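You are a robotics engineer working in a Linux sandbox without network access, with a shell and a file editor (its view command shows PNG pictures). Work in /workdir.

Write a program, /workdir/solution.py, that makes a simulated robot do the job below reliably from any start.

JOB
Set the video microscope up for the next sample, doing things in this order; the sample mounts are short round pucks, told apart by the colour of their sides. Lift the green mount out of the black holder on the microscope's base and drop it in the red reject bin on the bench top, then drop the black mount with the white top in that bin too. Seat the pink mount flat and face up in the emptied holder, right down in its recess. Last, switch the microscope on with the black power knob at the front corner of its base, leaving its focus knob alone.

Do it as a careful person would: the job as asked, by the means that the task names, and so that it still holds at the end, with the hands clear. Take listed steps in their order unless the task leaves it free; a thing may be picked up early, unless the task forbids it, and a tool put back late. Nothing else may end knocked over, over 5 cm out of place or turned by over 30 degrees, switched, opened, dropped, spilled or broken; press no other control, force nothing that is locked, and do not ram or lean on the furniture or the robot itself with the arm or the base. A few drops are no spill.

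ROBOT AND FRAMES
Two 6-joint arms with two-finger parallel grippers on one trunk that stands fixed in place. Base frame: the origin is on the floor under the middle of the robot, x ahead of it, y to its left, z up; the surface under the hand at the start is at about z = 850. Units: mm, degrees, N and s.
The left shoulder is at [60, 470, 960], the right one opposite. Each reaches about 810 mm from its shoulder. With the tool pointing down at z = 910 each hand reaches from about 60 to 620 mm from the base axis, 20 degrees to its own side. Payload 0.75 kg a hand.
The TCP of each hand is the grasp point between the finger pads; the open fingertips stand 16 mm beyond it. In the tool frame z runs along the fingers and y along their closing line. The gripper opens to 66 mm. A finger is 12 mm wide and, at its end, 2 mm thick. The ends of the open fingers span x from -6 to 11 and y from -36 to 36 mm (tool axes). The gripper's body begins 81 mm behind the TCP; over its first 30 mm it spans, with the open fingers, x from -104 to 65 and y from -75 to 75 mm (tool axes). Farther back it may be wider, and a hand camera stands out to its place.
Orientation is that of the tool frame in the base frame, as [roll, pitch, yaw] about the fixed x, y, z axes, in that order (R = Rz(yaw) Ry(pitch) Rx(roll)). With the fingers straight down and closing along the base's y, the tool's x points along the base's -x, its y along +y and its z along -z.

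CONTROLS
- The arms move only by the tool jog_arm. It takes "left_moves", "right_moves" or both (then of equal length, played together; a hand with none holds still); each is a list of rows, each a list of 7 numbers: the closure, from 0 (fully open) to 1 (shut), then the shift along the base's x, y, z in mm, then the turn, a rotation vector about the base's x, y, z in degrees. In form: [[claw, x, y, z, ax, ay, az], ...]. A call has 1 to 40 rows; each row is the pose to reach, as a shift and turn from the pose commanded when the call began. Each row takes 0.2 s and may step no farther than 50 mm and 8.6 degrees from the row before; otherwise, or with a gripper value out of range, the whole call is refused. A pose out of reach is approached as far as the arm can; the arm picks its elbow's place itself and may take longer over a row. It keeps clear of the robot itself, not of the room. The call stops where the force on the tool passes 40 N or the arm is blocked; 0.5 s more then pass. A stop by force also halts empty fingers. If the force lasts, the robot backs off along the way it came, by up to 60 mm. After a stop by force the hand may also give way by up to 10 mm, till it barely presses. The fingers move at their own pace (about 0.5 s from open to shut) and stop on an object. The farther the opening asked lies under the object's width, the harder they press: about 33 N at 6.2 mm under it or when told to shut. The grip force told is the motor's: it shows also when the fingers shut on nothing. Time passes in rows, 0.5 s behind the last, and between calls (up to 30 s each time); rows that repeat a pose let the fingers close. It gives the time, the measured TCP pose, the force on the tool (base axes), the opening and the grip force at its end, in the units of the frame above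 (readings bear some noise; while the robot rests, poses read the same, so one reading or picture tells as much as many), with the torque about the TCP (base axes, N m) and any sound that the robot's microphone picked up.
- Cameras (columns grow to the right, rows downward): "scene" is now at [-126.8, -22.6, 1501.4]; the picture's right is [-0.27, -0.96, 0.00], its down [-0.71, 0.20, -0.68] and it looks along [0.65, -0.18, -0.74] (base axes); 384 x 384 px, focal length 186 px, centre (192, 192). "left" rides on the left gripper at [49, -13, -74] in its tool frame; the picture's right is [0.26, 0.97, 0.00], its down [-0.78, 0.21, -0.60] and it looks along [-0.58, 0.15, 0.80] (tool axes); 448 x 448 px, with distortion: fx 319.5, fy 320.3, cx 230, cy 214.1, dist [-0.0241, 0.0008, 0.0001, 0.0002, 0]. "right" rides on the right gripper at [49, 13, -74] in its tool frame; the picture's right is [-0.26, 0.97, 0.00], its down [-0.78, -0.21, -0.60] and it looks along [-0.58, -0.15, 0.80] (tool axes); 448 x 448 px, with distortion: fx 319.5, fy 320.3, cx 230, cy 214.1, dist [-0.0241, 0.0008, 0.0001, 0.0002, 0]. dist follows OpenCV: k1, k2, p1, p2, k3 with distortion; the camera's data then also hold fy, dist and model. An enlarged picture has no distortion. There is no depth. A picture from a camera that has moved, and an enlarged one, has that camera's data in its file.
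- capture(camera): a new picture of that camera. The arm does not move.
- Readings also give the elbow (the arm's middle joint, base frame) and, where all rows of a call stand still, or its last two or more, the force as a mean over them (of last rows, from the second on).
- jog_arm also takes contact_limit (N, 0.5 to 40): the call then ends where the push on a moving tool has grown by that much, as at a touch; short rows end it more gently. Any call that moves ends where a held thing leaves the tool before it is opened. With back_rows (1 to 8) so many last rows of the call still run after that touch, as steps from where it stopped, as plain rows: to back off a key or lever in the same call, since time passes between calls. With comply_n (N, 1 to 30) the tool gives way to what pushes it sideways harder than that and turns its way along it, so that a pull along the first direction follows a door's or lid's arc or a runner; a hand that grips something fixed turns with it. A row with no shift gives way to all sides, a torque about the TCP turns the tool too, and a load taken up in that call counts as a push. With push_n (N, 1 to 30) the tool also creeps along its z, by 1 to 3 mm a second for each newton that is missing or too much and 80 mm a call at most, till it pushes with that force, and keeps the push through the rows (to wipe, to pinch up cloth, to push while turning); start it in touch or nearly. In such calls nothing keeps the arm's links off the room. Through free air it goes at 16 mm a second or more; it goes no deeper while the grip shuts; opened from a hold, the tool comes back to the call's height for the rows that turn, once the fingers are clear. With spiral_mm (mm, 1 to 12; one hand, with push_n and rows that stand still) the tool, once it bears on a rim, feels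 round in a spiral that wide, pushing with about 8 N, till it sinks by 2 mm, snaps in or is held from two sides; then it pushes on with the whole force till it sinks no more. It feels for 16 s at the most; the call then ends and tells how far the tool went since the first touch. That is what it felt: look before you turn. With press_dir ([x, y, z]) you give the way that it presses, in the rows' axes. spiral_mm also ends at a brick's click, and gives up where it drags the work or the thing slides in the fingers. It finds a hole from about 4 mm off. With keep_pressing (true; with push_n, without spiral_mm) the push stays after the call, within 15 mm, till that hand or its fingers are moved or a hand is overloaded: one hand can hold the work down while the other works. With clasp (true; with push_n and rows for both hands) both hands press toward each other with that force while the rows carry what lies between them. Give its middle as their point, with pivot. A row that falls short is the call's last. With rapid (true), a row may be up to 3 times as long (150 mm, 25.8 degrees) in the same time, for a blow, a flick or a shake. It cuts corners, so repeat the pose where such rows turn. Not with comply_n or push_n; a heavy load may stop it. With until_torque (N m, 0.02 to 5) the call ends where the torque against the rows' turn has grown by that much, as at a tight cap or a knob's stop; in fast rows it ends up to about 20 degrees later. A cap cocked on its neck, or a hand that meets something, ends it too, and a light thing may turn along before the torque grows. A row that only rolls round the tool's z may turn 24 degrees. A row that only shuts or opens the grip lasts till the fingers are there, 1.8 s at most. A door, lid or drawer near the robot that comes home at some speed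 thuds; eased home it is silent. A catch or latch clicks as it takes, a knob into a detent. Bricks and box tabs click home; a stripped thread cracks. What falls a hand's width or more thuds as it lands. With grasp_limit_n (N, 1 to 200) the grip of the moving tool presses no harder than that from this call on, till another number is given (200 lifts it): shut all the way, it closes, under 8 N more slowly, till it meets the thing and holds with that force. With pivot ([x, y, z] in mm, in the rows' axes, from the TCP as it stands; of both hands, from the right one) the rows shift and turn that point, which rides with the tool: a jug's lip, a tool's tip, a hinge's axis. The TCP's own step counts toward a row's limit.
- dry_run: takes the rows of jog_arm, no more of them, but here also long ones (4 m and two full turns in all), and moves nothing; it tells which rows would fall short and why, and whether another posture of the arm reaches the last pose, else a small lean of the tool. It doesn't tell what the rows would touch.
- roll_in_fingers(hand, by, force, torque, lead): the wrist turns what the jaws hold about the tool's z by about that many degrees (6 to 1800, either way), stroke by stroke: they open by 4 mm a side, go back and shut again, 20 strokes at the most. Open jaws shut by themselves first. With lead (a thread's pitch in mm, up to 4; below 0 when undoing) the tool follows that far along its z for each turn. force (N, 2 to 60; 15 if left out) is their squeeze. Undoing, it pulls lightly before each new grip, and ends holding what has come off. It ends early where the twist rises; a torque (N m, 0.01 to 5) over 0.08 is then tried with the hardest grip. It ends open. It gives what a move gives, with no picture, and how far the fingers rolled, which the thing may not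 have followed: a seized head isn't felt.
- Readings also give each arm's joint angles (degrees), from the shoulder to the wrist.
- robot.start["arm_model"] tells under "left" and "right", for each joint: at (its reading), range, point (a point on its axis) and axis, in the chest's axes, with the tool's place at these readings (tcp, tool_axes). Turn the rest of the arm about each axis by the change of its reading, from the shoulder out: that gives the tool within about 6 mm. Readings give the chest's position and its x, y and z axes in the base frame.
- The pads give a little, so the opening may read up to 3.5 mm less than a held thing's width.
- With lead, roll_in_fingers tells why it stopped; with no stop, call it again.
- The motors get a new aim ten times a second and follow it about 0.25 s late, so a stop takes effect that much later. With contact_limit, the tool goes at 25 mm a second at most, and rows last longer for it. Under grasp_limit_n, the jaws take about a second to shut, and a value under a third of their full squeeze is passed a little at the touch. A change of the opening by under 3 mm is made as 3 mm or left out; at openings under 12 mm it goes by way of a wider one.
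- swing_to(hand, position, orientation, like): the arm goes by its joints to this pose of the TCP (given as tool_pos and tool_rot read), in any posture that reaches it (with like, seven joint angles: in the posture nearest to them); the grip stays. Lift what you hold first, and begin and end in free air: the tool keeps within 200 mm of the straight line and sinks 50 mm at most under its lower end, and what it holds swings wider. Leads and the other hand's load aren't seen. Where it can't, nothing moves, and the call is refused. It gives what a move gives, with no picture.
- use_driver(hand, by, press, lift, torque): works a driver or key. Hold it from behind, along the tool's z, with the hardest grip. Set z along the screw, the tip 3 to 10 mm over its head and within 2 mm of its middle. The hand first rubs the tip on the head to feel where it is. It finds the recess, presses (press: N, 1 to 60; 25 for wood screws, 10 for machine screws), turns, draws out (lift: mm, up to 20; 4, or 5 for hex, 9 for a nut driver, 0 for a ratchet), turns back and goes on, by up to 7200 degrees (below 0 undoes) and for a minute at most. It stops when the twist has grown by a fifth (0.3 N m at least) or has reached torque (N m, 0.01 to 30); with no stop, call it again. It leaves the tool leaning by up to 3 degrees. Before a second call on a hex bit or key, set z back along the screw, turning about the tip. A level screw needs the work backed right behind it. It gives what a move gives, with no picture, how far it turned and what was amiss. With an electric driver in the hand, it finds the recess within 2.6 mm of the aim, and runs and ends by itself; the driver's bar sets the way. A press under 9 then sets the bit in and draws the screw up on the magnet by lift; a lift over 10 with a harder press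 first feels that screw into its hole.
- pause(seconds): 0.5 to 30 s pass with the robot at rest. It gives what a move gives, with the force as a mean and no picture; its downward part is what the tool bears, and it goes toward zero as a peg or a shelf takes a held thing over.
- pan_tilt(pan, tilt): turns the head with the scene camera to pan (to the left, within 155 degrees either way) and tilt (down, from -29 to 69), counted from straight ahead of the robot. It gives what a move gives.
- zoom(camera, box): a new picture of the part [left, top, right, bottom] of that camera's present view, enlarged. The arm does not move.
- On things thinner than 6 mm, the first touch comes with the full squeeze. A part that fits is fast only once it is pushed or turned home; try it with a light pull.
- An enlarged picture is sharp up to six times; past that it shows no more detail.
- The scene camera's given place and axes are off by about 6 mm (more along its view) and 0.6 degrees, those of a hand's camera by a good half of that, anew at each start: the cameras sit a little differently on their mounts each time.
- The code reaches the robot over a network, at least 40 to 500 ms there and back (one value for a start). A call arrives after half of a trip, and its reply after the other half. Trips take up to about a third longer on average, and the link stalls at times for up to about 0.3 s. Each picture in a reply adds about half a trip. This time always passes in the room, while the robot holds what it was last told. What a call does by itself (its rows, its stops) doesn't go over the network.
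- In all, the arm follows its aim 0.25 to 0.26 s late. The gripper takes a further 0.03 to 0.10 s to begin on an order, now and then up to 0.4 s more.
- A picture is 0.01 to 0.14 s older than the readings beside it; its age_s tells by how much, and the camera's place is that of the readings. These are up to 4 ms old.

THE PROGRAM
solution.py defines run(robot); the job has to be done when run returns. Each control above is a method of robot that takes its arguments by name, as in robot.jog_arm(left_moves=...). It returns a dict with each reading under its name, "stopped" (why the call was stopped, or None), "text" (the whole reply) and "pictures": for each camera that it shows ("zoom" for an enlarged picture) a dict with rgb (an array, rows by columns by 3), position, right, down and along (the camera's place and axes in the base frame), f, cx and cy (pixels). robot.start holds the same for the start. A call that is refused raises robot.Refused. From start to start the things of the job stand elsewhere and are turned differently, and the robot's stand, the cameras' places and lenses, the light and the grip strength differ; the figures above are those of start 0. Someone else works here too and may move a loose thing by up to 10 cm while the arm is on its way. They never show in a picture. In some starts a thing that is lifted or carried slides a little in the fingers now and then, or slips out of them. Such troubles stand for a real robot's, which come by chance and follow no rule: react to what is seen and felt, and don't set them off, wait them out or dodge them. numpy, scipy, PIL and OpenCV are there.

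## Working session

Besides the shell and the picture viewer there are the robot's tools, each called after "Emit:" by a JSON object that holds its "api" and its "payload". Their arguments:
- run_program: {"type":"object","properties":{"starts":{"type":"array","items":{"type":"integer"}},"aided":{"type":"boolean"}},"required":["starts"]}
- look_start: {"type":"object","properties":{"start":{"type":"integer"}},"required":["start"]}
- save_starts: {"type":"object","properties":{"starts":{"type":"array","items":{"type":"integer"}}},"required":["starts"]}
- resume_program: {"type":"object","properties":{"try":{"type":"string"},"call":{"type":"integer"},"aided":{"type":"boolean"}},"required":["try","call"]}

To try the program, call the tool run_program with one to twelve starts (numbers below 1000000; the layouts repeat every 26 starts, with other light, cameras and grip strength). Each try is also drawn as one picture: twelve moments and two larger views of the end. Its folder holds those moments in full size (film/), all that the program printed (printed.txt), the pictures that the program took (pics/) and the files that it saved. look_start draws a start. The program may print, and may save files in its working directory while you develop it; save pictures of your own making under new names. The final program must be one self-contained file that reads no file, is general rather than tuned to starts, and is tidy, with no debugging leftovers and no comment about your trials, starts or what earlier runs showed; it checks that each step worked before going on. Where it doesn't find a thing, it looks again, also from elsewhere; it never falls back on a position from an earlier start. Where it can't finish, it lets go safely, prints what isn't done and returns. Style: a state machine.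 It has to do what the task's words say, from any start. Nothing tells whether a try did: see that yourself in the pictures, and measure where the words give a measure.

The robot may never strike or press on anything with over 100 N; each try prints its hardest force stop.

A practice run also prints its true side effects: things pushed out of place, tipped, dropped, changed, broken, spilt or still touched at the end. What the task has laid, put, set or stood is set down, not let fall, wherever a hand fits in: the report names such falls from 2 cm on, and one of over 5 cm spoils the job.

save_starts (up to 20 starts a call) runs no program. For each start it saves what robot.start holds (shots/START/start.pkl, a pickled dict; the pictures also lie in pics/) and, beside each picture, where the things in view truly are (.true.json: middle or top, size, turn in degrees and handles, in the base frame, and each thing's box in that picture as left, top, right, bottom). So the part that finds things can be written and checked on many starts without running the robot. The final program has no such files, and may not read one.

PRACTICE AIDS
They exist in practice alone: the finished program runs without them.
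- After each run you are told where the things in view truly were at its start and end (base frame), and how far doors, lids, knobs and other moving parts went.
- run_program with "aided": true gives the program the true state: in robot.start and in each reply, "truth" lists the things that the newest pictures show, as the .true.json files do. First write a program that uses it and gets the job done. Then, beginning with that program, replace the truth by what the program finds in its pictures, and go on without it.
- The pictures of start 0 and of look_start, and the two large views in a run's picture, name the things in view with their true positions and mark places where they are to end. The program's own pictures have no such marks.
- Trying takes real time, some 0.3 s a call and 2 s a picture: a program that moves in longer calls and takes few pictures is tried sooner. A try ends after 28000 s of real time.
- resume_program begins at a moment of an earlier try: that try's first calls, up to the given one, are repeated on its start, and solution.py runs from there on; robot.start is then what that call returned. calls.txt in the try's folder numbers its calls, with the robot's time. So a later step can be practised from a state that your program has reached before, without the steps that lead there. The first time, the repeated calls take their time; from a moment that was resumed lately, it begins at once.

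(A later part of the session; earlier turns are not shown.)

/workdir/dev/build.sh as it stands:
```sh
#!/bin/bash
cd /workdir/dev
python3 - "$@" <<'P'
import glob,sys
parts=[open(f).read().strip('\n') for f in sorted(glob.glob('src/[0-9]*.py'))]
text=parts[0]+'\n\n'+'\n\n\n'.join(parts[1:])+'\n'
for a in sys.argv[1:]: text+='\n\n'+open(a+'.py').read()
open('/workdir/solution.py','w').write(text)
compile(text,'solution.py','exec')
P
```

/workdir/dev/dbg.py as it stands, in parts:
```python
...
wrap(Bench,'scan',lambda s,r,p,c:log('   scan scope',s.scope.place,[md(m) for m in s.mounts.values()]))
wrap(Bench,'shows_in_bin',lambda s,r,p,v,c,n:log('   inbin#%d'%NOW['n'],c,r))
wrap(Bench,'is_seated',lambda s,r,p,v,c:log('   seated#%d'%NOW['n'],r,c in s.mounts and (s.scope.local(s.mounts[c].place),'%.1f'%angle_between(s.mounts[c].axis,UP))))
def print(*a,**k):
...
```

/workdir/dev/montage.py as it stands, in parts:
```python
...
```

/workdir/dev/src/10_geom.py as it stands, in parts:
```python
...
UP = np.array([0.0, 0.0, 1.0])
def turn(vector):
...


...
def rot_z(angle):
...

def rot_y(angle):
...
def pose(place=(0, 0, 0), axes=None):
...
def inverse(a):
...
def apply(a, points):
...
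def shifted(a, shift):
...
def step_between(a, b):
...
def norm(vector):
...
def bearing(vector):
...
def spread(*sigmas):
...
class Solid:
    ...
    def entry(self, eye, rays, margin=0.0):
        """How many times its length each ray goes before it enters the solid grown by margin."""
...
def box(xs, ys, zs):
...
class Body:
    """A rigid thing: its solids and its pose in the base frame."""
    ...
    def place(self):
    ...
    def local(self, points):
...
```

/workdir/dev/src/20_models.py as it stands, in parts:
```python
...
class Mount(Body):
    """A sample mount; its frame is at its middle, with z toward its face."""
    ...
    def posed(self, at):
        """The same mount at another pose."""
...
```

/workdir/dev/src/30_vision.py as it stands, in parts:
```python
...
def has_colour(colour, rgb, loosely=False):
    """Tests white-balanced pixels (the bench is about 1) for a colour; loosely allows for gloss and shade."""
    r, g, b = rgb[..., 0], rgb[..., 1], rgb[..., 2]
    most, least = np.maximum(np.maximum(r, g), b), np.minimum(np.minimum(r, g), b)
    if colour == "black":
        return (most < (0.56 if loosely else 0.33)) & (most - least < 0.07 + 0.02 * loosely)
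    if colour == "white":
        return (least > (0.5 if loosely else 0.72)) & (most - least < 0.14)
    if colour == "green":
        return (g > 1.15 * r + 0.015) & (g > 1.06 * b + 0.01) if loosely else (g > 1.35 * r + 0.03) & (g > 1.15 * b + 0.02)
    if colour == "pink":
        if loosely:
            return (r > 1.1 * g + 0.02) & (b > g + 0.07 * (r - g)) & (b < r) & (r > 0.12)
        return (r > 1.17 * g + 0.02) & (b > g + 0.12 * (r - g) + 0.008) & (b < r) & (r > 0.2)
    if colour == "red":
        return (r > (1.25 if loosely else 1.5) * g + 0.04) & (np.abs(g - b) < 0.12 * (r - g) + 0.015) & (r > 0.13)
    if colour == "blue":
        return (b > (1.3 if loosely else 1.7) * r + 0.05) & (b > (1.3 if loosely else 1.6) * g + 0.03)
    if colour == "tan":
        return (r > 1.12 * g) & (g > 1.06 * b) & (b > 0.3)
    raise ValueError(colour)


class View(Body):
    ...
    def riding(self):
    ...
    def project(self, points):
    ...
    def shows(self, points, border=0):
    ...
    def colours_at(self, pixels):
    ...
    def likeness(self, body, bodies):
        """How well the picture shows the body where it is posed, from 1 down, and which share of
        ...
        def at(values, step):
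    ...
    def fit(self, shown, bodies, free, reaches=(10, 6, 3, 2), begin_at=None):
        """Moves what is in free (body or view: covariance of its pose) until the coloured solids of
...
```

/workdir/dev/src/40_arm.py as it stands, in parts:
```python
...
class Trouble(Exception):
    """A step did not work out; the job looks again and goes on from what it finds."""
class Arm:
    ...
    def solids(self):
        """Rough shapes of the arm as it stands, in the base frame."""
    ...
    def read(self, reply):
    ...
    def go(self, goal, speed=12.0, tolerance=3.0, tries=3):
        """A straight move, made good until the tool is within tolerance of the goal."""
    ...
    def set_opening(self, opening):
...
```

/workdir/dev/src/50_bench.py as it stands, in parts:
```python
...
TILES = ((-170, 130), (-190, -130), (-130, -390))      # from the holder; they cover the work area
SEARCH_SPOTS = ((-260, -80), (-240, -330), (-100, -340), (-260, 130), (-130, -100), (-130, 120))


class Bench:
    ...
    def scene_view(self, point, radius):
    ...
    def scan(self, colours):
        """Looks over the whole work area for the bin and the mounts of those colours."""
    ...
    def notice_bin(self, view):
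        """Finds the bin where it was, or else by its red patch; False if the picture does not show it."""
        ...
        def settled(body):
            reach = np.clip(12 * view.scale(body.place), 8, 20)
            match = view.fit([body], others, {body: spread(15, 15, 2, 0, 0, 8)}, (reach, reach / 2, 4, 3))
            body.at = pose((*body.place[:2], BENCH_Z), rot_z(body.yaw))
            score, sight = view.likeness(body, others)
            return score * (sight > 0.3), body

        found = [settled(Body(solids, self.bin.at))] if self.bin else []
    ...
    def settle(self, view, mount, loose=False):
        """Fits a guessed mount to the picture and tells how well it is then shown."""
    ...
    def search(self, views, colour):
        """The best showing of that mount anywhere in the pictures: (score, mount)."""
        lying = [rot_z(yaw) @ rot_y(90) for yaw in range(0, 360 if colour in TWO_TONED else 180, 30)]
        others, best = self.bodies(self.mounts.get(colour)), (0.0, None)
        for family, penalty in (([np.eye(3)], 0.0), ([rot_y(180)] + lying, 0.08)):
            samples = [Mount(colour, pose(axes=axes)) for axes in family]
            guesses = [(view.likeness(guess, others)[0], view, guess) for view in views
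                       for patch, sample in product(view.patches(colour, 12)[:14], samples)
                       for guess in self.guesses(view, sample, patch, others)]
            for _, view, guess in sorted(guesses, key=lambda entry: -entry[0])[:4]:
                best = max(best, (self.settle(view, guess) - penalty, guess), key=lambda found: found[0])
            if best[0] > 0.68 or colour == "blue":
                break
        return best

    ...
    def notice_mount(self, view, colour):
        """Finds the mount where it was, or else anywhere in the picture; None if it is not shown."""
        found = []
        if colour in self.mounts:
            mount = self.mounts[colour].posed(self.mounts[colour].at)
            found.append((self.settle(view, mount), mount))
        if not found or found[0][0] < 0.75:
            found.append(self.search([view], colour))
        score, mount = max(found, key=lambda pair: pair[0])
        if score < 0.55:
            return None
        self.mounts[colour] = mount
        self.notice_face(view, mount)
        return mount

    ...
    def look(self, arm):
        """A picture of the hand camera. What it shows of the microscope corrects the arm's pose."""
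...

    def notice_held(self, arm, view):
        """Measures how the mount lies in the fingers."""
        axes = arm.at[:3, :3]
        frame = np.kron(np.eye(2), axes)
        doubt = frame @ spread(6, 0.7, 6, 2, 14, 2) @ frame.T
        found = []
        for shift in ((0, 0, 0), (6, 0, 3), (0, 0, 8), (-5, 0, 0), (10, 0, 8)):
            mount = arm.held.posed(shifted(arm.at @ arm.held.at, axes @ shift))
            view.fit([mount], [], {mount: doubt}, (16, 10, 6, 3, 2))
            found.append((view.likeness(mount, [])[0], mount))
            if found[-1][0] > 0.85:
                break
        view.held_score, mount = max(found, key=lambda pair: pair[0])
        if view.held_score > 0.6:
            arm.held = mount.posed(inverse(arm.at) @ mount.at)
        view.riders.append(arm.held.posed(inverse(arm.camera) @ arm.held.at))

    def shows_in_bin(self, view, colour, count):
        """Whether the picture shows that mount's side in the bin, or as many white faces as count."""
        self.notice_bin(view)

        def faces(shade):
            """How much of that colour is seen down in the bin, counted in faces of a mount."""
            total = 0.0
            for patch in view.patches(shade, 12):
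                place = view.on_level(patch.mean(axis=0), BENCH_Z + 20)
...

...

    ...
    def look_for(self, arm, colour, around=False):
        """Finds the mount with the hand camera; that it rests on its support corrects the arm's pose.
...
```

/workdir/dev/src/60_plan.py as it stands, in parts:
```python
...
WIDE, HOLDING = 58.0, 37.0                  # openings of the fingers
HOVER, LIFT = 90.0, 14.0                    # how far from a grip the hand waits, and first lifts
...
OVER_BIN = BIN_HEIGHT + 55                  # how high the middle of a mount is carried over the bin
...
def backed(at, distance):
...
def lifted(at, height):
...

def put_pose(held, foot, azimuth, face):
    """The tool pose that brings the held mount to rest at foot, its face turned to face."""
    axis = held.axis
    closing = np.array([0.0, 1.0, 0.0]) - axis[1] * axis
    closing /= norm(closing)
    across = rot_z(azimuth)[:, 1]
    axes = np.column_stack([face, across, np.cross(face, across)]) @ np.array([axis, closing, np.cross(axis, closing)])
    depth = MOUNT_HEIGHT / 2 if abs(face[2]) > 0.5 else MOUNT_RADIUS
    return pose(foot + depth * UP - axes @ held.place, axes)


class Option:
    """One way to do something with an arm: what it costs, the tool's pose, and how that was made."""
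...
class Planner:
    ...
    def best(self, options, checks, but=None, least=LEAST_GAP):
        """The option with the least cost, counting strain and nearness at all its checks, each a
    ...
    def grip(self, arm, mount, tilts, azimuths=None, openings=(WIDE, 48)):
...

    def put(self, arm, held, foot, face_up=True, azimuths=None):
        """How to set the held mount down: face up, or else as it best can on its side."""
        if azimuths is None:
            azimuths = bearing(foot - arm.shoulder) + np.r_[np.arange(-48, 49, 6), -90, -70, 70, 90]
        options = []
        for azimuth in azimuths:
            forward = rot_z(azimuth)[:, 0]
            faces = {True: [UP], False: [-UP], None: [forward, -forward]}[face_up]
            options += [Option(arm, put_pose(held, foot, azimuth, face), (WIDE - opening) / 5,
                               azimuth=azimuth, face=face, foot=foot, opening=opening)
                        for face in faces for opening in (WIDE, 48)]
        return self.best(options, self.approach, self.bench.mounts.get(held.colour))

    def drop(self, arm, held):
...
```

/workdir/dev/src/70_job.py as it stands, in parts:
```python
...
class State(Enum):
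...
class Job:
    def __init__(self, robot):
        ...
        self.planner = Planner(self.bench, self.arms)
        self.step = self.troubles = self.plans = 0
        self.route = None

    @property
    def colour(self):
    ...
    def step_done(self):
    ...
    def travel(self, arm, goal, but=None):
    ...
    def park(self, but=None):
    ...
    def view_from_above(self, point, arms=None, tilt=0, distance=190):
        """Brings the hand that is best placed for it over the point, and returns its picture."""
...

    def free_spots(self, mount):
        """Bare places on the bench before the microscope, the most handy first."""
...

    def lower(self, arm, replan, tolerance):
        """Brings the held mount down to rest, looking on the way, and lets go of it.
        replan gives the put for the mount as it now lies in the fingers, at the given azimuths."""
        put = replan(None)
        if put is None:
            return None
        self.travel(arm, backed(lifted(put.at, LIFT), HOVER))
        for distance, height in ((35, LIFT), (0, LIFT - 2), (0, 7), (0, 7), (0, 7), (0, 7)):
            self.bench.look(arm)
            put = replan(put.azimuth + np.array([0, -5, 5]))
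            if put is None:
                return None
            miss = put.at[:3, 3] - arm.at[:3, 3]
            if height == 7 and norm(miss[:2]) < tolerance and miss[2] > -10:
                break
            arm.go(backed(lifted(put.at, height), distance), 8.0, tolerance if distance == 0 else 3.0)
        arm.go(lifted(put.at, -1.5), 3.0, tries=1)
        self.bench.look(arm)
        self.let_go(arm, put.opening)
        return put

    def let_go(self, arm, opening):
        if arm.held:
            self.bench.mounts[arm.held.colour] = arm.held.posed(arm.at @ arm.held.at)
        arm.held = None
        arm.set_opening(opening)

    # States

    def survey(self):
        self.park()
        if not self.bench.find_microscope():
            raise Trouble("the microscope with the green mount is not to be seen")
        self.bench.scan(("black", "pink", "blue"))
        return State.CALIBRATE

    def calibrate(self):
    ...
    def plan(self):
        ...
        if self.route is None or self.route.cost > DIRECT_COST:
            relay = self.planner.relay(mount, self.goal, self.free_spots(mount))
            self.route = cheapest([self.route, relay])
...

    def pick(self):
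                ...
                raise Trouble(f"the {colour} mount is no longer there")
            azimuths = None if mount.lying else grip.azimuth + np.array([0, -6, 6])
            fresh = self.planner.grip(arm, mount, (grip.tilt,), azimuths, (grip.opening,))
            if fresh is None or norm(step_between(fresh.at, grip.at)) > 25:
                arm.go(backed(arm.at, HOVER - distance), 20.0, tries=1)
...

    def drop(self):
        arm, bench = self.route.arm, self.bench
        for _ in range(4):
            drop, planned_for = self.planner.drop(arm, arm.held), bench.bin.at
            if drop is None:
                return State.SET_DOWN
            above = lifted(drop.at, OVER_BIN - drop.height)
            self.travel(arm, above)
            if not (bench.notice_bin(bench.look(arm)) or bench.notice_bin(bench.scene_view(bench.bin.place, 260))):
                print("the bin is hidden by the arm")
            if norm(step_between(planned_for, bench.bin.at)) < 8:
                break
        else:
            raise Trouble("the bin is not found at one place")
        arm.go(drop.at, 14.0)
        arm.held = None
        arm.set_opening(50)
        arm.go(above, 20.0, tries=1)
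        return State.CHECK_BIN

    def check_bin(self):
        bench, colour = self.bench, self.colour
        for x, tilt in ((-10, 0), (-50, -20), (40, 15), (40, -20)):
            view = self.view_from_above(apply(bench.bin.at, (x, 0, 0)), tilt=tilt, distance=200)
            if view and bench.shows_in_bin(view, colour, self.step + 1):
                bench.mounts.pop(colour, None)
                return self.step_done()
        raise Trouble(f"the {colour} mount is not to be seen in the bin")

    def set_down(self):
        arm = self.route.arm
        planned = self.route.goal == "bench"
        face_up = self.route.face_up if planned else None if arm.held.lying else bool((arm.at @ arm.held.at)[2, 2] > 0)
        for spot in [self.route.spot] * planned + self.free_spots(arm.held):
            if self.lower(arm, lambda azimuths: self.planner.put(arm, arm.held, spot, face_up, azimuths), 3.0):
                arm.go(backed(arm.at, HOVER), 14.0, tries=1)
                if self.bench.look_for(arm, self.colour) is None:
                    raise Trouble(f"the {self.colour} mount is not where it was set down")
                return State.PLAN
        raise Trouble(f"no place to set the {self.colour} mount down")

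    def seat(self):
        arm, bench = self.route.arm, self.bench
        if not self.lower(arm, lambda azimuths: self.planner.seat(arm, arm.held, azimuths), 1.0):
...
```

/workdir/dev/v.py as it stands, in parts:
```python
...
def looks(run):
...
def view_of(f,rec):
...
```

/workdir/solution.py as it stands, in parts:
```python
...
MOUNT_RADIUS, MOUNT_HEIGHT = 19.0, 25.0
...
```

View /workdir/dev/m.png

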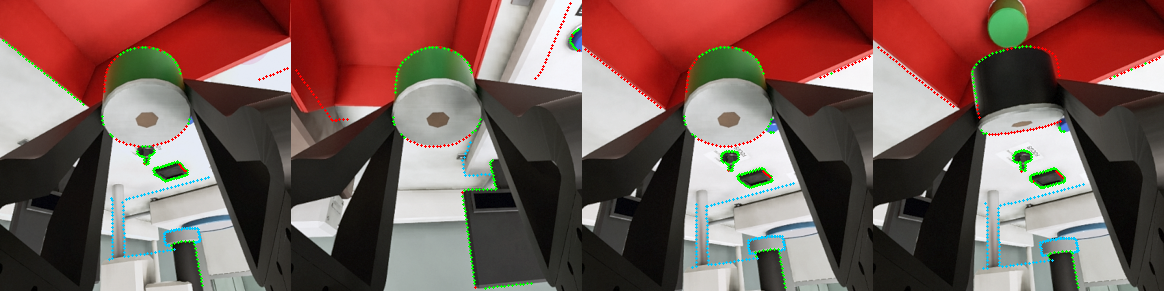

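```bash
cd /workdir/dev; cat > ed.py <<'P'
import glob
def _file(a):
    hits=[f for f in sorted(glob.glob('/workdir/dev/src/*.py')) if a in open(f).read()]
    assert len(hits)==1,(hits,a); return hits[0]
def sub(a,b):
    f=_file(a); s=open(f).read(); assert s.count(a)==1,('many',a); open(f,'w').write(s.replace(a,b))
def redef(head,text):
    """replace the def/class that starts with head (with its indent) by text"""
    f=_file(head); L=open(f).read().split('\n'); i=[k for k,l in enumerate(L) if l.lstrip().startswith(head)]; assert len(i)==1,head; i=i[0]
    ind=len(L[i])-len(L[i].lstrip()); j=i+1
    while j<len(L) and (not L[j].strip() or len(L[j])-len(L[j].lstrip())>ind): j+=1
    while not L[j-1].strip(): j-=1
    L[i:j]=text.strip('\n').split('\n') if text.strip() else []
    if not text.strip() and i<len(L) and not L[i].strip(): del L[i]
    open(f,'w').write('\n'.join(L))
P
python3 - <<'P'
from ed import *
sub('''    if colour == "tan":
        return (r > 1.12 * g) & (g > 1.06 * b) & (b > 0.3)
''','')
sub('''            return score * (sight > 0.3), body
''','''            return score * (sight > 0.3) * (view.shows(body.corners).mean() > 0.6), body
''')
redef('def notice_held(','''
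    def notice_held(self, arm, view):
        """Measures how the mount lies in the fingers: much as before, unless it is seen to have slid."""
        axes = arm.at[:3, :3]
        frame = np.kron(np.eye(2), axes)
        found = []
        for shift in (None, (0, 0, 0), (6, 0, 3), (0, 0, 8), (-5, 0, 0), (10, 0, 8)):
            doubt = spread(6, 0.7, 6, 1, 14, 1) if shift else spread(1.5, 0.7, 1.5, 0.4, 0.4, 0.4)
            mount = arm.held.posed(shifted(arm.at @ arm.held.at, axes @ (shift or (0, 0, 0))))
            match = view.fit([mount], [], {mount: frame @ doubt @ frame.T}, (18, 12, 6, 3, 2)[not shift:])
            found.append((0.7 * view.likeness(mount, [])[0] + 0.3 * match.share - 0.04 * bool(shift), mount))
            if found[-1][0] > 0.86:
                break
        view.held_score, mount = max(found, key=lambda pair: pair[0])
        if view.held_score > 0.55:
            arm.held = mount.posed(inverse(arm.at) @ mount.at)
        view.riders.append(arm.held.posed(inverse(arm.camera) @ arm.held.at))
''')
redef('def shows_in_bin(','''
    def count_in_bin(self, view):
        """How many mounts the picture shows in the bin, by how much of its red floor they cover."""
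        self.notice_bin(view)
        points = apply(self.bin.at, box(np.arange(-97, 84, 2), np.arange(-63, 64, 2), (16,)))
        rays = points - view.place
        seen = view.shows(points, border=2)
        for body in (Body(self.bin.solids[1:], self.bin.at), *view.riding()):
            for solid in body.solids:
                seen &= solid.entry(body.local(view.place), rays @ body.at[:3, :3], 2.0) >= 1
        colours = view.colours_at(view.project(points)[None])[0]
        covered = seen & (colours[:, 0] < 1.25 * colours[:, 1] + 0.04)
        faces = 4 * np.sum(-rays[covered, 2] / np.linalg.norm(rays[covered], axis=1)) / (np.pi * MOUNT_RADIUS ** 2)
        return 0 if not 0.5 < faces < 3.5 else 1 if faces < 1.65 else 2
''')
sub('''            found.append((self.settle(view, mount), mount))
        if not found or found[0][0] < 0.75:
''','''            found.append((self.settle(view, mount) - TIPPED_PENALTY * (mount.axis[2] < 0.9), mount))
        if not found or found[0][0] < 0.75 or mount.axis[2] < 0.9:
''')
sub('''([rot_y(180)] + lying, 0.08)):''','''([rot_y(180)] + lying, TIPPED_PENALTY)):''')
sub('''            if best[0] > 0.68 or colour == "blue":''','''            if best[0] > 0.78 or colour == "blue":''')
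sub('''(-130, -100), (-130, 120))
''','''(-130, -100), (-130, 120))
TIPPED_PENALTY = 0.08       # in doubt, a mount is taken to stand face up
''')
redef('def put_pose(','''
def put_pose(held, foot, azimuth, face):
    """The tool pose that brings the held mount down to foot, its face turned to face."""
    axis = held.axis
    closing = np.array([0.0, 1.0, 0.0]) - axis[1] * axis
    closing /= norm(closing)
    across = rot_z(azimuth)[:, 1]
    axes = np.column_stack([face, across, np.cross(face, across)]) @ np.array([axis, closing, np.cross(axis, closing)])
    return pose(foot + held.posed(pose(axes=axes) @ held.at).depth * UP - axes @ held.place, axes)
''')
redef('def put(','''
    def put(self, arm, held, foot, face_up=True, azimuths=None):
        """How to set the held mount down: face up, face down, or (None) as it best can on its side."""
        if azimuths is None:
            azimuths = bearing(foot - arm.shoulder) + np.r_[np.arange(-48, 49, 6), -90, -70, 70, 90]
        options = []
        for azimuth, lean, opening in product(azimuths, (0, -4, 4, -8, 8), (WIDE, 48)):
            forward, across, _ = rot_z(azimuth).T
            options += [Option(arm, put_pose(held, foot, azimuth, turn(lean * across) @ face),
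                               (WIDE - opening) / 5 + abs(lean), azimuth=azimuth, opening=opening)
                        for face in {True: [UP], False: [-UP], None: [forward, -forward]}[face_up]]
        return self.best(options, self.approach, self.bench.mounts.get(held.colour))
''')
redef('def lower(','''
    def lower(self, arm, replan, tolerance):
        """Brings the held mount down to rest, looking on the way, and lets go of it; False if there is no
        room. replan gives the put for the mount as it now lies in the fingers, at the given azimuths."""
        put = replan(None)
        if put is None:
            return False
        self.travel(arm, backed(lifted(put.at, LIFT), HOVER))
        way_in, feelers = [(35, LIFT), (0, LIFT - 2)], [0.0, -2.5, 2.5]
        lowered, slack = False, 0.0
        while feelers:
            self.bench.look(arm)
            put = replan([put.azimuth]) or replan(put.azimuth + np.array([-10, -5, 5, 10]))
            if put is None:
                return False
            goal = shifted(put.at, feelers[0] * rot_z(put.azimuth)[:, 0])
            miss = goal[:3, 3] - arm.at[:3, 3]
            if way_in:
                distance, height = way_in.pop(0)
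                arm.go(backed(lifted(goal, height), distance), 8.0, 2.0)
            elif lowered and miss[2] > -3:
                break
            elif lowered:       # it has come to rest on the holder's rim
                arm.go(lifted(arm.at, 6), 4.0, tries=1)
                lowered, slack, feelers = False, 0.0, feelers[1:]
            elif norm(miss[:2]) < tolerance + slack:
                arm.go(lifted(goal, -1.5), 3.0, tries=1)
                lowered = True
            else:
                arm.go(lifted(goal, 10), 4.0, tolerance, tries=1)
                slack += 0.3 * tolerance
        else:
            raise Trouble(f"the {arm.held.colour} mount does not go down")
        self.let_go(arm, put.opening)
        return True
''')
sub('''            fresh = self.planner.grip(arm, mount, (grip.tilt,), azimuths, (grip.opening,))
''','''            fresh = (self.planner.grip(arm, mount, (grip.tilt,), azimuths[:1], (grip.opening,))
                     or self.planner.grip(arm, mount, (grip.tilt,), azimuths, (grip.opening,)))
''')
sub('''            azimuths = None if mount.lying else grip.azimuth + np.array([0, -6, 6])
''','''            turned = (bearing(mount.axis) - grip.azimuth + 90) % 180 - 90
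            azimuths = grip.azimuth + np.array([turned] if mount.lying else [0, -6, 6])
''')
redef('def drop(self):','''
    def drop(self):
        arm, bench = self.route.arm, self.bench
        for _ in range(4):
            drop, planned_for = self.planner.drop(arm, arm.held), bench.bin.at
            if drop is None:
                return State.SET_DOWN
            above = lifted(drop.at, OVER_BIN - drop.height)
            self.travel(arm, above)
            view = bench.look(arm)
            seen = bench.notice_bin(bench.scene_view(bench.bin.place, 260))
            if not seen and view.likeness(bench.bin, [bench.scope])[0] < 0.75:
                self.park()
                bench.scan([])
            elif norm(step_between(planned_for, bench.bin.at)) < 8:
                break
        else:
            raise Trouble("the bin is not found at one place")
        arm.go(drop.at, 14.0)
        arm.held, self.dropped = None, True
        arm.set_opening(50)
        arm.go(above, 20.0, tries=1)
        return State.CHECK_BIN
''')
redef('def check_bin(','''
    def check_bin(self):
        bench, colour = self.bench, self.colour
        for x, tilt in ((-10, 0), (-50, -20), (40, 15), (40, -20)):
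            view = self.view_from_above(apply(bench.bin.at, (x, 0, 0)), tilt=tilt, distance=200)
            if view and bench.count_in_bin(view) > self.step:
                bench.mounts.pop(colour, None)
                return self.step_done()
        if self.dropped and self.troubles and colour not in bench.mounts:
            print(f"The {colour} mount was let go in the bin and is nowhere else, but the bin hides it.")
            return self.step_done()
        raise Trouble(f"the {colour} mount is not to be seen in the bin")
''')
sub('''        self.step = self.troubles = self.plans = 0
        self.route = None
''','''        self.step = self.troubles = self.plans = 0
        self.route = None
        self.dropped = False        # whether the present step's mount has been let go in the bin
''')
sub('''        self.troubles = self.plans = 0
        return State.LOOK if''','''        self.troubles = self.plans = 0
        self.dropped = False
        return State.LOOK if''')
redef('def set_down(','''
    def set_down(self):
        arm = self.route.arm
        held = arm.held.posed(arm.at @ arm.held.at)
        places = [(self.route.spot, self.route.face_up)] if self.route.goal == "bench" else []
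        places += product(self.free_spots(), (bool(held.axis[2] > 0), None))
        for spot, face_up in sorted(places, key=lambda place: place[1] is None and place is not places[0]):
            if self.lower(arm, lambda azimuths: self.planner.put(arm, arm.held, spot, face_up, azimuths), 3.0):
                arm.go(backed(arm.at, HOVER), 14.0, tries=1)
                if self.bench.look_for(arm, self.colour) is None:
                    raise Trouble(f"the {self.colour} mount is not where it was set down")
                return State.PLAN
        raise Trouble(f"no place to set the {self.colour} mount down")
''')
sub('def free_spots(self, mount):','def free_spots(self):')
sub('self.free_spots(mount))','self.free_spots())')
P
sed -i "s/wrap(Bench,'shows_in_bin',lambda s,r,p,v,c,n:log('   inbin#%d'%NOW\['n'\],c,r))/wrap(Bench,'count_in_bin',lambda s,r,p,v:log('   inbin#%d'%NOW['n'],r))/" dbg.py
python3 - <<'P'
exec(open('/workdir/dev/v.py').read())
class A: pass
for run,ns in (('011_start6',(118,152,155,158,161)),('011_start0',(61,108,111,114,117))):
    L=looks(run)
    print([view_of(*L[n])[1].count_in_bin(view_of(*L[n])[0]) for n in ns])
    for n,(f,rec) in L.items():
        if rec['held']:
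            v,B,h=view_of(f,rec); a=A(); a.camera=rec['camera']; a.at=v.at@inverse(a.camera); a.held=Mount(*rec['held'])
            B.notice_held(a,v); print(n,h.colour,'%.2f'%v.held_score,rec['held'][1][:3,3],a.held.place,'%.1f %.1f'%(bearing(h.posed(rec['held'][1]).axis[[0,2]]),bearing(a.held.axis[[0,2]])))
P
python3 t10.py 0 3 6 9 13 19
```

```text
[1, 2, 2, 2, 2]
61 green 0.87 [ 8.2 -0.1  7.5] [ 8.  -0.1  8.6] -146.1 -146.2
68 green 0.86 [ 8.  -0.5  8.4] [ 7.6 -0.2  9.7] -145.9 -145.8
71 green 0.87 [ 8.4 -1.3  7.2] [ 8.1 -0.5  8.6] -146.2 -146.3
74 green 0.81 [ 8.5 -1.   7.3] [ 8.2 -0.4  8.7] -146.4 -146.3
77 green 0.83 [ 8.9 -0.9  6.3] [ 8.5 -0.8  7.6] -146.6 -146.8
99 green 0.81 [ 5.1 -0.1 10.4] [ 5.4  0.  10.5] -105.0 -104.8
103 green 0.69 [ 5.2 -0.1 10.3] [ 5.7  0.1 10.1] -105.3 -105.1
106 green 0.81 [ 5.3  0.  10. ] [ 5.6  0.1 10.1] -104.9 -104.8
110 green 0.72 [ 5.2  0.  10.3] [ 5.6  0.1 10.2] -105.0 -104.8
139 black 0.75 [7.8 0.8 6.5] [7.8 0.8 7.5] -138.4 -138.3
143 black 0.80 [8.  1.4 7. ] [ 6.8  0.  16.7] -139.7 -142.6
[1, 2, 1, 1, 2]
52 green 0.91 [10.4  0.3  7.9] [9.9 0.  9.7] -151.0 -151.0
55 green 0.95 [11.3  0.3  8.8] [10.7  0.1 10.3] -154.9 -154.9
98 black 0.84 [ 1.9 -0.   9.1] [2.2 0.  9.2] -104.0 -103.8
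102 black 0.63 [ 3.  -0.2  9.7] [ 3.2 -0.  10. ] -103.7 -103.5
143 pink 0.95 [7.8 0.2 7.6] [8.4 0.4 7.6] -149.5 -149.5
146 pink 0.92 [ 7.8  0.2 13.3] [ 7.8  0.1 14. ] -143.0 -143.2
0 [590. -20.] | green r c10.5 az8 t65 o58 0.7s | black r c5.2 az59 t15 o58 1.4s | pink r c12.3 az-47 t60 o58 0.4s | knob l c10.5 gap10 tilt18 0.7s
3 incomplete None ['green', 'blue', 'black', 'pink']
6 [590. 180.] | green l c19.1 az19 t65 o58 relay l c17.7 az-77 t60 o58 [-250. -160.] 5.8s | black r c6.1 az26 t45 o58 0.9s | pink l c11.9 az-10 t60 o58 0.3s | knob l c2.0 gap14 tilt18 0.3s
9 [590. -20.] | green r c10.9 az8 t65 o58 0.7s | black r c5.5 az52 t15 o58 1.1s | pink r c12.1 az-48 t60 o58 0.4s | knob l c10.5 gap10 tilt18 0.6s
13 incomplete None ['green', 'blue', 'black', 'pink']
19 incomplete None ['green', 'blue', 'black', 'pink']
```

```bash
cd /workdir/dev; python3 - <<'P'
from ed import *
sub("- 0.04 * bool(shift)","- 0.07 * bool(shift)")
sub('''        places += product(self.free_spots(), (bool(held.axis[2] > 0), None))
        for spot, face_up in sorted(places, key=lambda place: place[1] is None and place is not places[0]):
''','''        for face_up, spot in places + list(product((bool(held.axis[2] > 0), None), self.free_spots())):
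''')
sub("places = [(self.route.spot, self.route.face_up)]","places = [(self.route.face_up, self.route.spot)]")
P
./build.sh dbg
```

```text
(no output)
```

Emit:
{"api": "run_program", "payload": {"starts": [0,6], "aided": true}}

```text
start 0: the program ran to its end; ended at 280 s after 168 calls; force stops 0; side effects: none; picture: runs/012_start0/film.png
truly, at the start (base frame, mm): rough mount middle [590.0, -20.0, 904.0], turned 0.0 degrees; micrograph bench reject bin top [409.0, -351.0, 853.0], turned 175.0 degrees; rough mount middle [310.0, -61.0, 863.0], turned 145.0 degrees; polished mount middle [361.0, -188.0, 863.0], turned -54.0 degrees; video microscope stage top [590.0, -20.0, 891.0], turned -90.0 degrees; video microscope power switch middle [490.0, 50.0, 896.0], turned to 0.0 degrees (shut 0.0, open 90.0); polisher speed dial middle [455.0, 305.0, 951.0], turned to 0.0 degrees (shut 0.0, open 120.0); reject bin middle [410.0, -341.0, 900.0], turned 175.0 degrees; video microscope capture button middle [490.0, -190.0, 892.0], slid to -0.0 (shut 0.0, open 5.0); polisher wheel middle [620.0, 430.0, 949.0], turned to 0.0 degrees (shut 0.0, open 360.0); video microscope focus dial middle [590.0, -140.0, 896.0], turned to 0.0 degrees (shut 0.0, open 120.0); housing dryer heat dial middle [470.0, -515.0, 951.0], turned to 0.0 degrees (shut 0.0, open 120.0); polished mount middle [380.0, 150.0, 863.0], turned 0.0 degrees
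truly, at the end (base frame, mm): rough mount middle [424.0, -353.0, 872.0], turned 106.0 degrees; micrograph bench reject bin top [407.0, -351.0, 853.0], turned 175.0 degrees; rough mount middle [383.0, -352.0, 866.0], turned -82.0 degrees; polished mount middle [590.0, -21.0, 904.0], turned 69.0 degrees; video microscope stage top [590.0, -20.0, 891.0], turned -90.0 degrees; video microscope power switch middle [490.0, 50.0, 896.0], turned to 88.3 degrees (shut 0.0, open 90.0); housing dryer heat dial middle [470.0, -515.0, 951.0], turned to 0.0 degrees (shut 0.0, open 120.0); housing dryer lid middle [590.0, -650.0, 991.0], turned to -0.0 degrees (shut 0.0, open 85.0); reject bin middle [407.0, -341.0, 900.0], turned 175.0 degrees; polisher speed dial middle [455.0, 305.0, 951.0], turned to 0.0 degrees (shut 0.0, open 120.0); polisher wheel middle [620.0, 430.0, 949.0], turned to 0.0 degrees (shut 0.0, open 360.0)
truly, parts that move: video microscope power switch turns from 0 (shut) to 90 (open) degrees: 0 at the start, 0 to 90 on the way, 88.3 at the end; polisher speed dial turns from 0 (shut) to 120 (open) degrees: 0 at the start, 0 to 0 on the way, 0 at the end; video microscope capture button slides from 0 (shut) to 5 (open) mm: -0 at the start, -0 to -0 on the way, -0 at the end; polisher wheel turns from 0 (shut) to 360 (open) degrees: 0 at the start, 0 to 0 on the way, 0 at the end; video microscope focus dial turns from 0 (shut) to 120 (open) degrees: 0 at the start, 0 to 0 on the way, 0 at the end; housing dryer heat dial turns from 0 (shut) to 120 (open) degrees: 0 at the start, 0 to 0 on the way, 0 at the end; housing dryer lid turns from 0 (shut) to 85 (open) degrees: -0 at the start, -0 to -0 on the way, -0 at the end; micrograph bench left drawer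 slides from 0 (shut) to 340 (open) mm: 0 at the start, 0 to 0 on the way, 0 at the end
The job is done.

start 6: the program ran to its end; ended at 344 s after 211 calls; force stops 0; side effects: none; picture: runs/012_start6/film.png
truly, at the start (base frame, mm): rough mount middle [590.0, 180.0, 904.0], turned 0.0 degrees; micrograph bench reject bin top [470.0, -180.0, 853.0], turned 90.0 degrees; rough mount middle [403.0, 80.0, 863.0], turned 93.0 degrees; polished mount middle [383.0, -42.0, 863.0], turned -176.0 degrees; video microscope stage top [590.0, 180.0, 891.0], turned -90.0 degrees; video microscope power switch middle [490.0, 250.0, 896.0], turned to 0.0 degrees (shut 0.0, open 90.0); polished mount middle [380.0, 350.0, 863.0], turned 0.0 degrees; video microscope capture button middle [490.0, 10.0, 892.0], slid to -0.0 (shut 0.0, open 5.0); reject bin middle [480.0, -180.0, 900.0], turned 90.0 degrees; housing dryer heat dial middle [470.0, -315.0, 951.0], turned to 0.0 degrees (shut 0.0, open 120.0); polisher speed dial middle [455.0, 505.0, 951.0], turned to 0.0 degrees (shut 0.0, open 120.0); video microscope focus dial middle [590.0, 60.0, 896.0], turned to 0.0 degrees (shut 0.0, open 120.0)
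truly, at the end (base frame, mm): rough mount middle [471.0, -185.0, 866.0], turned 120.0 degrees; micrograph bench reject bin top [470.0, -180.0, 853.0], turned 90.0 degrees; rough mount middle [473.0, -186.0, 892.0], turned 162.0 degrees; polished mount middle [590.0, 181.0, 904.0], turned 108.0 degrees; video microscope stage top [590.0, 180.0, 891.0], turned -90.0 degrees; video microscope power switch middle [490.0, 250.0, 896.0], turned to 90.0 degrees (shut 0.0, open 90.0); polisher speed dial middle [455.0, 505.0, 951.0], turned to 0.0 degrees (shut 0.0, open 120.0); housing dryer lid middle [590.0, -450.0, 991.0], turned to -0.0 degrees (shut 0.0, open 85.0); housing dryer heat dial middle [470.0, -315.0, 951.0], turned to 0.0 degrees (shut 0.0, open 120.0); polished mount middle [380.0, 350.0, 863.0], turned 0.0 degrees; polisher wheel middle [620.0, 630.0, 949.0], turned to 0.0 degrees (shut 0.0, open 360.0)
truly, parts that move: video microscope power switch turns from 0 (shut) to 90 (open) degrees: 0 at the start, 0 to 90 on the way, 90 at the end; video microscope capture button slides from 0 (shut) to 5 (open) mm: -0 at the start, -0 to -0 on the way, -0 at the end; housing dryer heat dial turns from 0 (shut) to 120 (open) degrees: 0 at the start, 0 to 0 on the way, 0 at the end; polisher speed dial turns from 0 (shut) to 120 (open) degrees: 0 at the start, 0 to 0 on the way, 0 at the end; video microscope focus dial turns from 0 (shut) to 120 (open) degrees: 0 at the start, 0 to 0 on the way, 0 at the end; polisher wheel turns from 0 (shut) to 360 (open) degrees: 0 at the start, 0 to 0 on the way, 0 at the end; housing dryer lid turns from 0 (shut) to 85 (open) degrees: -0 at the start, -0 to -0 on the way, -0 at the end; micrograph bench left drawer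 slides from 0 (shut) to 340 (open) mm: 0 at the start, 0 to 0 on the way, 0 at the end
The job is done.
```

```bash
cd /workdir; grep -v 'open' runs/012_start0/log.txt | sed -n '/== PICK/,$p' | sed 's/dq \[[^]]*\]//' | cut -c1-150 | tail -112
```

```text
  101   mv r 99mm -> [ 410.7 -344.9 1018.3] az21 t1 err [-1.1  0.2  6.2]  F [0, 0, -9] w49.9
  101 == CHECK_BIN call 60 step 0 real 278
  103   mv r 76mm -> [ 345.8 -368.5 1050.8] az20 t0 err [-1.1  0.   0.8]  F [9, 6, 2] w49.9
  104   look#63 r anch True corr [-1.1  0.2 -0.6  0.1  0.3  0.2] 
  104    bin#63 [ 405.3 -341.4  850. ] 85
  104    inbin#63 1
  104 == LOOK call 63 step 1 real 287
  108   mv r 235mm -> [ 292.3 -560.4 1174.9] az-21 t1 err [ 2.3 -0.4 -5.1]  F [-9, 4, -12] w49.9
  108    bin#65 [ 403.8 -337.9  850. ] 85
  108    mount#66 black black [307.4 -61.3 863. ] z1.000
  108 == PLAN call 66 step 1 real 297
  108 == PICK call 66 step 1 real 298
  108    route right bin c4.8 az59 t15 58.0 [307.9 -60.6 872.9]
  116   mv r 528mm -> [300.  -82.3 954.2] az59 t14 err [ 4.2 -1.8 -5.6]  F [-7, -13, -2] w57.7
  118   look#70 r anch True corr [-0.2  1.1  0.7  0.2 -0.4  0. ] 
  118    mount#70 blue blue [376.  145.  862.8] z1.000
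  118    mount#70 black black [305.7 -63.8 862.9] z1.000
  120   mv r 53mm -> [302.5 -65.8 904.2] az59 t16 err [0.3 3.7 2.4]  F [2, 1, 6] w57.7
  121   mv r 6mm -> [303.  -71.2 901. ] az59 t15 err [ 0.8 -1.7 -0.8]  F [0, 3, 3] w57.7
  122   mv r 2mm -> [303.2 -68.8 901.3] az59 t15 err [ 1.   0.7 -0.5]  F [-3, -7, 1] w57.7
  124   look#75 r anch True corr [ 0.   0.9  0.   0.1 -0.1 -0. ] 
  124    mount#75 black black [305.8 -63.4 862.5] z1.000
  126   mv r 29mm -> [305.1 -64.  873. ] az59 t15 err [-1.6 -1.7  0.6]  F [1, 0, 6] w57.7
  127   mv r 2mm -> [306.3 -62.8 871.6] az59 t15 err [-0.4 -0.5 -0.8]  F [-7, -13, -1] w57.7
  128   look#79 r anch True corr [ 0.1  0.7 -0.2  0.1 -0.1  0. ] 
  128    mount#79 black black [306.5 -62.7 862. ] z1.000
  132   mv r 18mm -> [307.2 -60.4 890.3] az59 t15 err [0.2 0.9 4.3]  F [-1, 0, -9] w35.7
  133   mv r 5mm -> [307.1 -60.9 885.3] az59 t15 err [ 0.1  0.4 -0.7]  F [1, 2, 5] w35.7
  134   mv r 21mm -> [304.1 -65.  905.5] az59 t15 err [-0.2  0.7  0.1]  F [4, 10, -6] w35.7
  134 == CARRY call 83 step 1 real 359
  136   look#85 r anch False corr [ 0.2 -0.5 -0.2  0.  -0.1 -0.1] held 0.82 [ 2.5 -0.1 10.1] tilt 0.5 at [-282.1  -45.1   44.9]
  136 == DROP call 85 step 1 real 364
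  141   mv r 319mm -> [ 403.3 -347.9 1014.7] az21 t0 err [-1.9 -1.1  0.7]  F [3, 2, -7] w35.7
  142   look#88 r anch False corr [ 0.4 -0.6 -0.4  0.1 -0.2 -0.2] held 0.69 [ 2.8 -0.1  9.1] tilt 13.8 at [-184.3 -328.9  155.2]
  142    bin#89 [ 404.6 -338.9  850. ] 85
  146   mv r 93mm -> [ 406.6 -344.9  921.5] az21 t0 err [ 1.3  1.9 -0.5]  F [2, 0, 6] w35.7
  150   mv r 96mm -> [ 403.7 -347.6 1016.4] az21 t0 err [-1.6 -0.7  2.4]  F [3, 1, -7] w49.6
  150 == CHECK_BIN call 92 step 1 real 406
  152   mv r 70mm -> [ 347.2 -368.1 1051.7] az19 t0 err [0.1 0.6 1.7]  F [13, 7, 4] w49.6
  153   look#95 r anch True corr [-0.7 -0.3 -0.7  0.2  0.3  0. ] 
  153    bin#95 [ 402.3 -340.8  850. ] 85
  153    inbin#95 2
  153 == LOOK call 95 step 2 real 414
  157   mv r 233mm -> [ 292.3 -557.8 1174.9] az-20 t1 err [ 2.3  2.2 -5.1]  F [-8, 4, -11] w49.6
  157    bin#97 [ 401.4 -337.8  850. ] 85
  157    mount#98 pink pink [ 357.7 -187.9  863. ] z1.000
  157 == PLAN call 98 step 2 real 424
  157 == PICK call 98 step 2 real 424
  157    route right holder c11.9 az-47 t60 58.0 [ 354.9 -185.   874.6]
  165   mv r 501mm -> [ 301.4 -130.5  915.8] az-47 t60 err [ 0.  -2.1 -3.8]  F [-3, -17, 2] w57.7
  166   look#102 r anch False corr [ 0.4  0.2  0.1  0.  -0.3 -0.1] 
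  166    bin#102 [ 404.2 -342.4  850. ] 85
  166    mount#102 pink pink [ 357.4 -190.3  862.9] z1.000
  169   mv r 57mm -> [ 336.  -167.3  890.5] az-46 t60 err [-1.   1.6  1. ]  F [4, 16, -7] w57.7
  170   mv r 3mm -> [ 336.3 -169.9  890.1] az-47 t60 err [-0.8 -1.   0.6]  F [-5, -14, 3] w57.7
  172   look#106 r anch False corr [ 0.1  0.1  0.  -0.  -0.  -0.1] 
  172    mount#106 pink pink [ 357.9 -190.7  862.8] z1.000
  174   mv r 30mm -> [ 355.1 -187.4  874.3] az-47 t60 err [-0.2  0.7 -0.2]  F [-1, 1, 5] w57.7
  175   look#109 r anch False corr [ 0.1 -0.2 -0.3 -0.  -0.  -0. ] 
  175    mount#109 pink pink [ 358.2 -190.5  862.7] z1.000
  178   mv r 15mm -> [ 355.6 -187.8  889.3] az-47 t60 err [ 0.1 -0.   1.5]  F [-1, -1, -10] w36.0
  181   mv r 88mm -> [ 303.1 -131.4  932.2] az-47 t60 err [ 1.3 -0.2 -0.5]  F [-1, -17, 1] w36.0
  181 == CARRY call 112 step 2 real 473
  182   look#114 r anch False corr [-0.1  0.3 -0.  -0.  -0.1  0.1] held 0.91 [ 7.7 -0.   9.3] tilt 0.2 at [-280.3 -113.7   70.9]
  182 == SEAT call 114 step 2 real 477
  186   mv r 95mm -> [ 274.2 -171.5 1013.3] az-46 t60 err [0.3 0.2 1.1]  F [5, 16, -3] w36.0
  197   mv r 256mm -> [ 527.  -129.8 1009.7] az77 t60 err [-0.2  1.1 -2.4]  F [-15, -4, 0] w36.0
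  200   mv r 60mm -> [ 567.7 -103.8  973.7] az76 t60 err [-0.  -2.3 -0.4]  F [-16, -9, 0] w36.0
  201   look#120 r anch True corr [-0.6 -1.3 -1.1 -0.1 -0.1 -0.2] held 0.96 [7.5 0.1 9.7] tilt 0.2 at [-18.4 -79.2 111.3]
  204   mv r 59mm -> [577.9 -54.3 945.3] az76 t60 err [-0.9  1.2 -1.5]  F [-18, -10, 1] w36.0
  205   mv r 6mm -> [581.9 -54.8 950. ] az76 t61 err [3.1 0.7 3.2]  F [19, 10, -4] w36.0
  206   mv r 7mm -> [579.1 -56.5 944.3] az76 t60 err [ 0.3 -1.  -2.5]  F [20, 13, -3] w36.0
  207   look#125 r anch True corr [-0.4 -0.2 -0.4  0.   0.1  0.2] held 0.95 [7.4 0.1 9.9] tilt 0.8 at [ -7.  -30.4  82.5]
  210   mv r 35mm -> [586.3 -25.2 931. ] az76 t60 err [0.5 1.  3.6]  F [-19, -13, 2] w36.0
  211   mv r 7mm -> [586.  -28.  924.9] az76 t60 err [ 0.3 -1.7 -2.4]  F [4, 2, 3] w36.0
  212   mv r 3mm -> [586.  -26.7 927.2] az76 t60 err [ 0.2 -0.4 -0.2]  F [2, 0, -6] w36.0
  213   look#130 r anch True corr [ 0.3  0.4  0.8  0.1 -0.1  0. ] held 0.91 [ 6.6 -0.1 11. ] tilt 0.2 at [ 1.2  1.3 66.8]
  214   mv r 4mm -> [584.8 -27.8 924.5] az77 t60 err [-0.4 -0.2 -0.7]  F [23, 14, -6] w36.0
  216   look#133 r anch True corr [ 0.3 -0.5  0.1  0.  -0.  -0.1] held 0.91 [ 6.5 -0.1 11.2] tilt 0.5 at [-0.  -0.5 63.4]
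  218   mv r 10mm -> [586.1 -28.2 914.9] az76 t60 err [ 0.9 -0.5  1.2]  F [-3, -4, 5] w36.0
  219   look#136 r anch True corr [-0.3  0.5  0.4  0.1  0.1 -0. ] held 0.66 [ 6.9  0.2 10.8] tilt 0.2 at [ 0.2 -0.4 54. ]
  223   mv r 34mm -> [578.  -54.8 933.4] az76 t60 err [-0.5  2.2  1.1]  F [19, 13, -6] w58.0
  224   look#140 r anch True corr [ 0.2 -0.4  0.1  0.  -0.  -0.1] 
  224    mount#140 pink pink [586.2 -23.8 904.2] z1.000
  224    seated#140 True (array([-0.4, -2. , 54.2]), '0.2')
  227   mv r 57mm -> [ 566.8 -102.3  963.8] az76 t60 err [-0.1 -0.6  3.2]  F [19, 10, -3] w58.0
  227 == LOOK call 141 step 3 real 609
  232   mv r 579mm -> [ 289.6 -560.2 1183.7] az-20 t0 err [-0.4 -0.2  3.7]  F [-8, 4, -13] w58.0
  232 == SWITCH_ON call 142 step 3 real 621
  240   mv l 581mm -> [485.8  51.6 983.3] az45 t17 err [-0.4 -0.7 -4.1]  F [-22, 22, -9] w29.9
  242   mv l 24mm -> [486.4  55.1 959.8] az44 t18 err [ 0.2  2.9 -2.6]  F [23, -24, 3] w29.9
  243   look#147 l anch True corr [-0.4  1.1  0.4 -0.  -0.4  0.3] 
  245   mv l 21mm -> [485.6  52.  939.1] az45 t19 err [-0.6 -0.2  4.8]  F [3, -3, 6] w29.9
  246   mv l 6mm -> [485.   53.1 932.8] az44 t18 err [-1.3  0.8 -1.5]  F [-17, 18, -4] w29.9
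  248   mv l 3mm -> [488.   52.2 934.2] az45 t18 err [ 1.8 -0.1 -0.2]  F [-19, 20, -4] w29.9
  249   look#152 l anch True corr [-0.3 -0.4 -0.2 -0.1 -0.  -0. ] 
  251   mv l 18mm -> [486.4  52.4 916. ] az44 t18 err [0.2 0.2 3.7]  F [10, -11, 17] w30.4
  252   mv l 0mm -> [486.6  52.4 916. ] az44 t18 err [0.4 0.2 3.7]  F [9, -11, 18] w30.4
  253   mv l 1mm -> [487.7  51.7 916.1] az45 t19 err [ 1.5 -0.6  3.7]  F [-17, 18, 7] w30.4
  254   look#157 l anch True corr [-0.7  0.2 -0.2 -0.3 -0.2  0. ] 
  256   mv l 0mm -> [487.3  51.6 915.8] az45 t19 err [ 1.1 -0.7  3.4]  F [-10, 11, 10] w30.2
  257   mv l 0mm -> [487.3  51.7 915.7] az45 t19 err [ 1.1 -0.5  3.3]  F [-5, 4, 14] w29.9
  258   mv l 0mm -> [487.2  51.7 915.7] az45 t18 err [ 1.  -0.5  3.3]  F [-4, 4, 15] w29.9
  268   SOUND ['heard: click']
  269   mv l 4mm -> [487.5  49.3 913.2] az-51 t18 err [-0.3 -0.4  0.3]  F [-20, 14, 10] w10.7
  273   mv l 30mm -> [483.5  53.2 942.4] az-54 t16 err [  2.    8.7 -21.7]  F [-23, 19, -5] w29.6
  275   mv l 25mm -> [484.8  52.5 966.9] az-54 t16 err [ 1.3 -0.6 -0.5]  F [-25, 22, -8] w29.6
  280   mv l 590mm -> [ 283.5  558.  1194.2] az20 t2 err [-6.5 -2.  14.2]  F [9, 3, 8] w29.6
  280    knob#168 -43.02285960460229
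  280 == FINISH call 168 step 4 real 725
  280 PRINT The job is done.
  280 end calls 168 real 725 [[0.09, 1.77, 0.81, 0.16, 0.5, 0.32], [0.19, 1.24, 0.36, 0.27, 0.29, 0.36]]
```

```bash
cd /workdir; python3 -c "
import cv2
a=cv2.imread('runs/012_start0/film.png'); print(a.shape); cv2.imwrite('dev/m.png',cv2.resize(a,None,fx=1100/a.shape[1],fy=1100/a.shape[1],interpolation=cv2.INTER_AREA))"
```

```text
(1000, 1280, 3)
```

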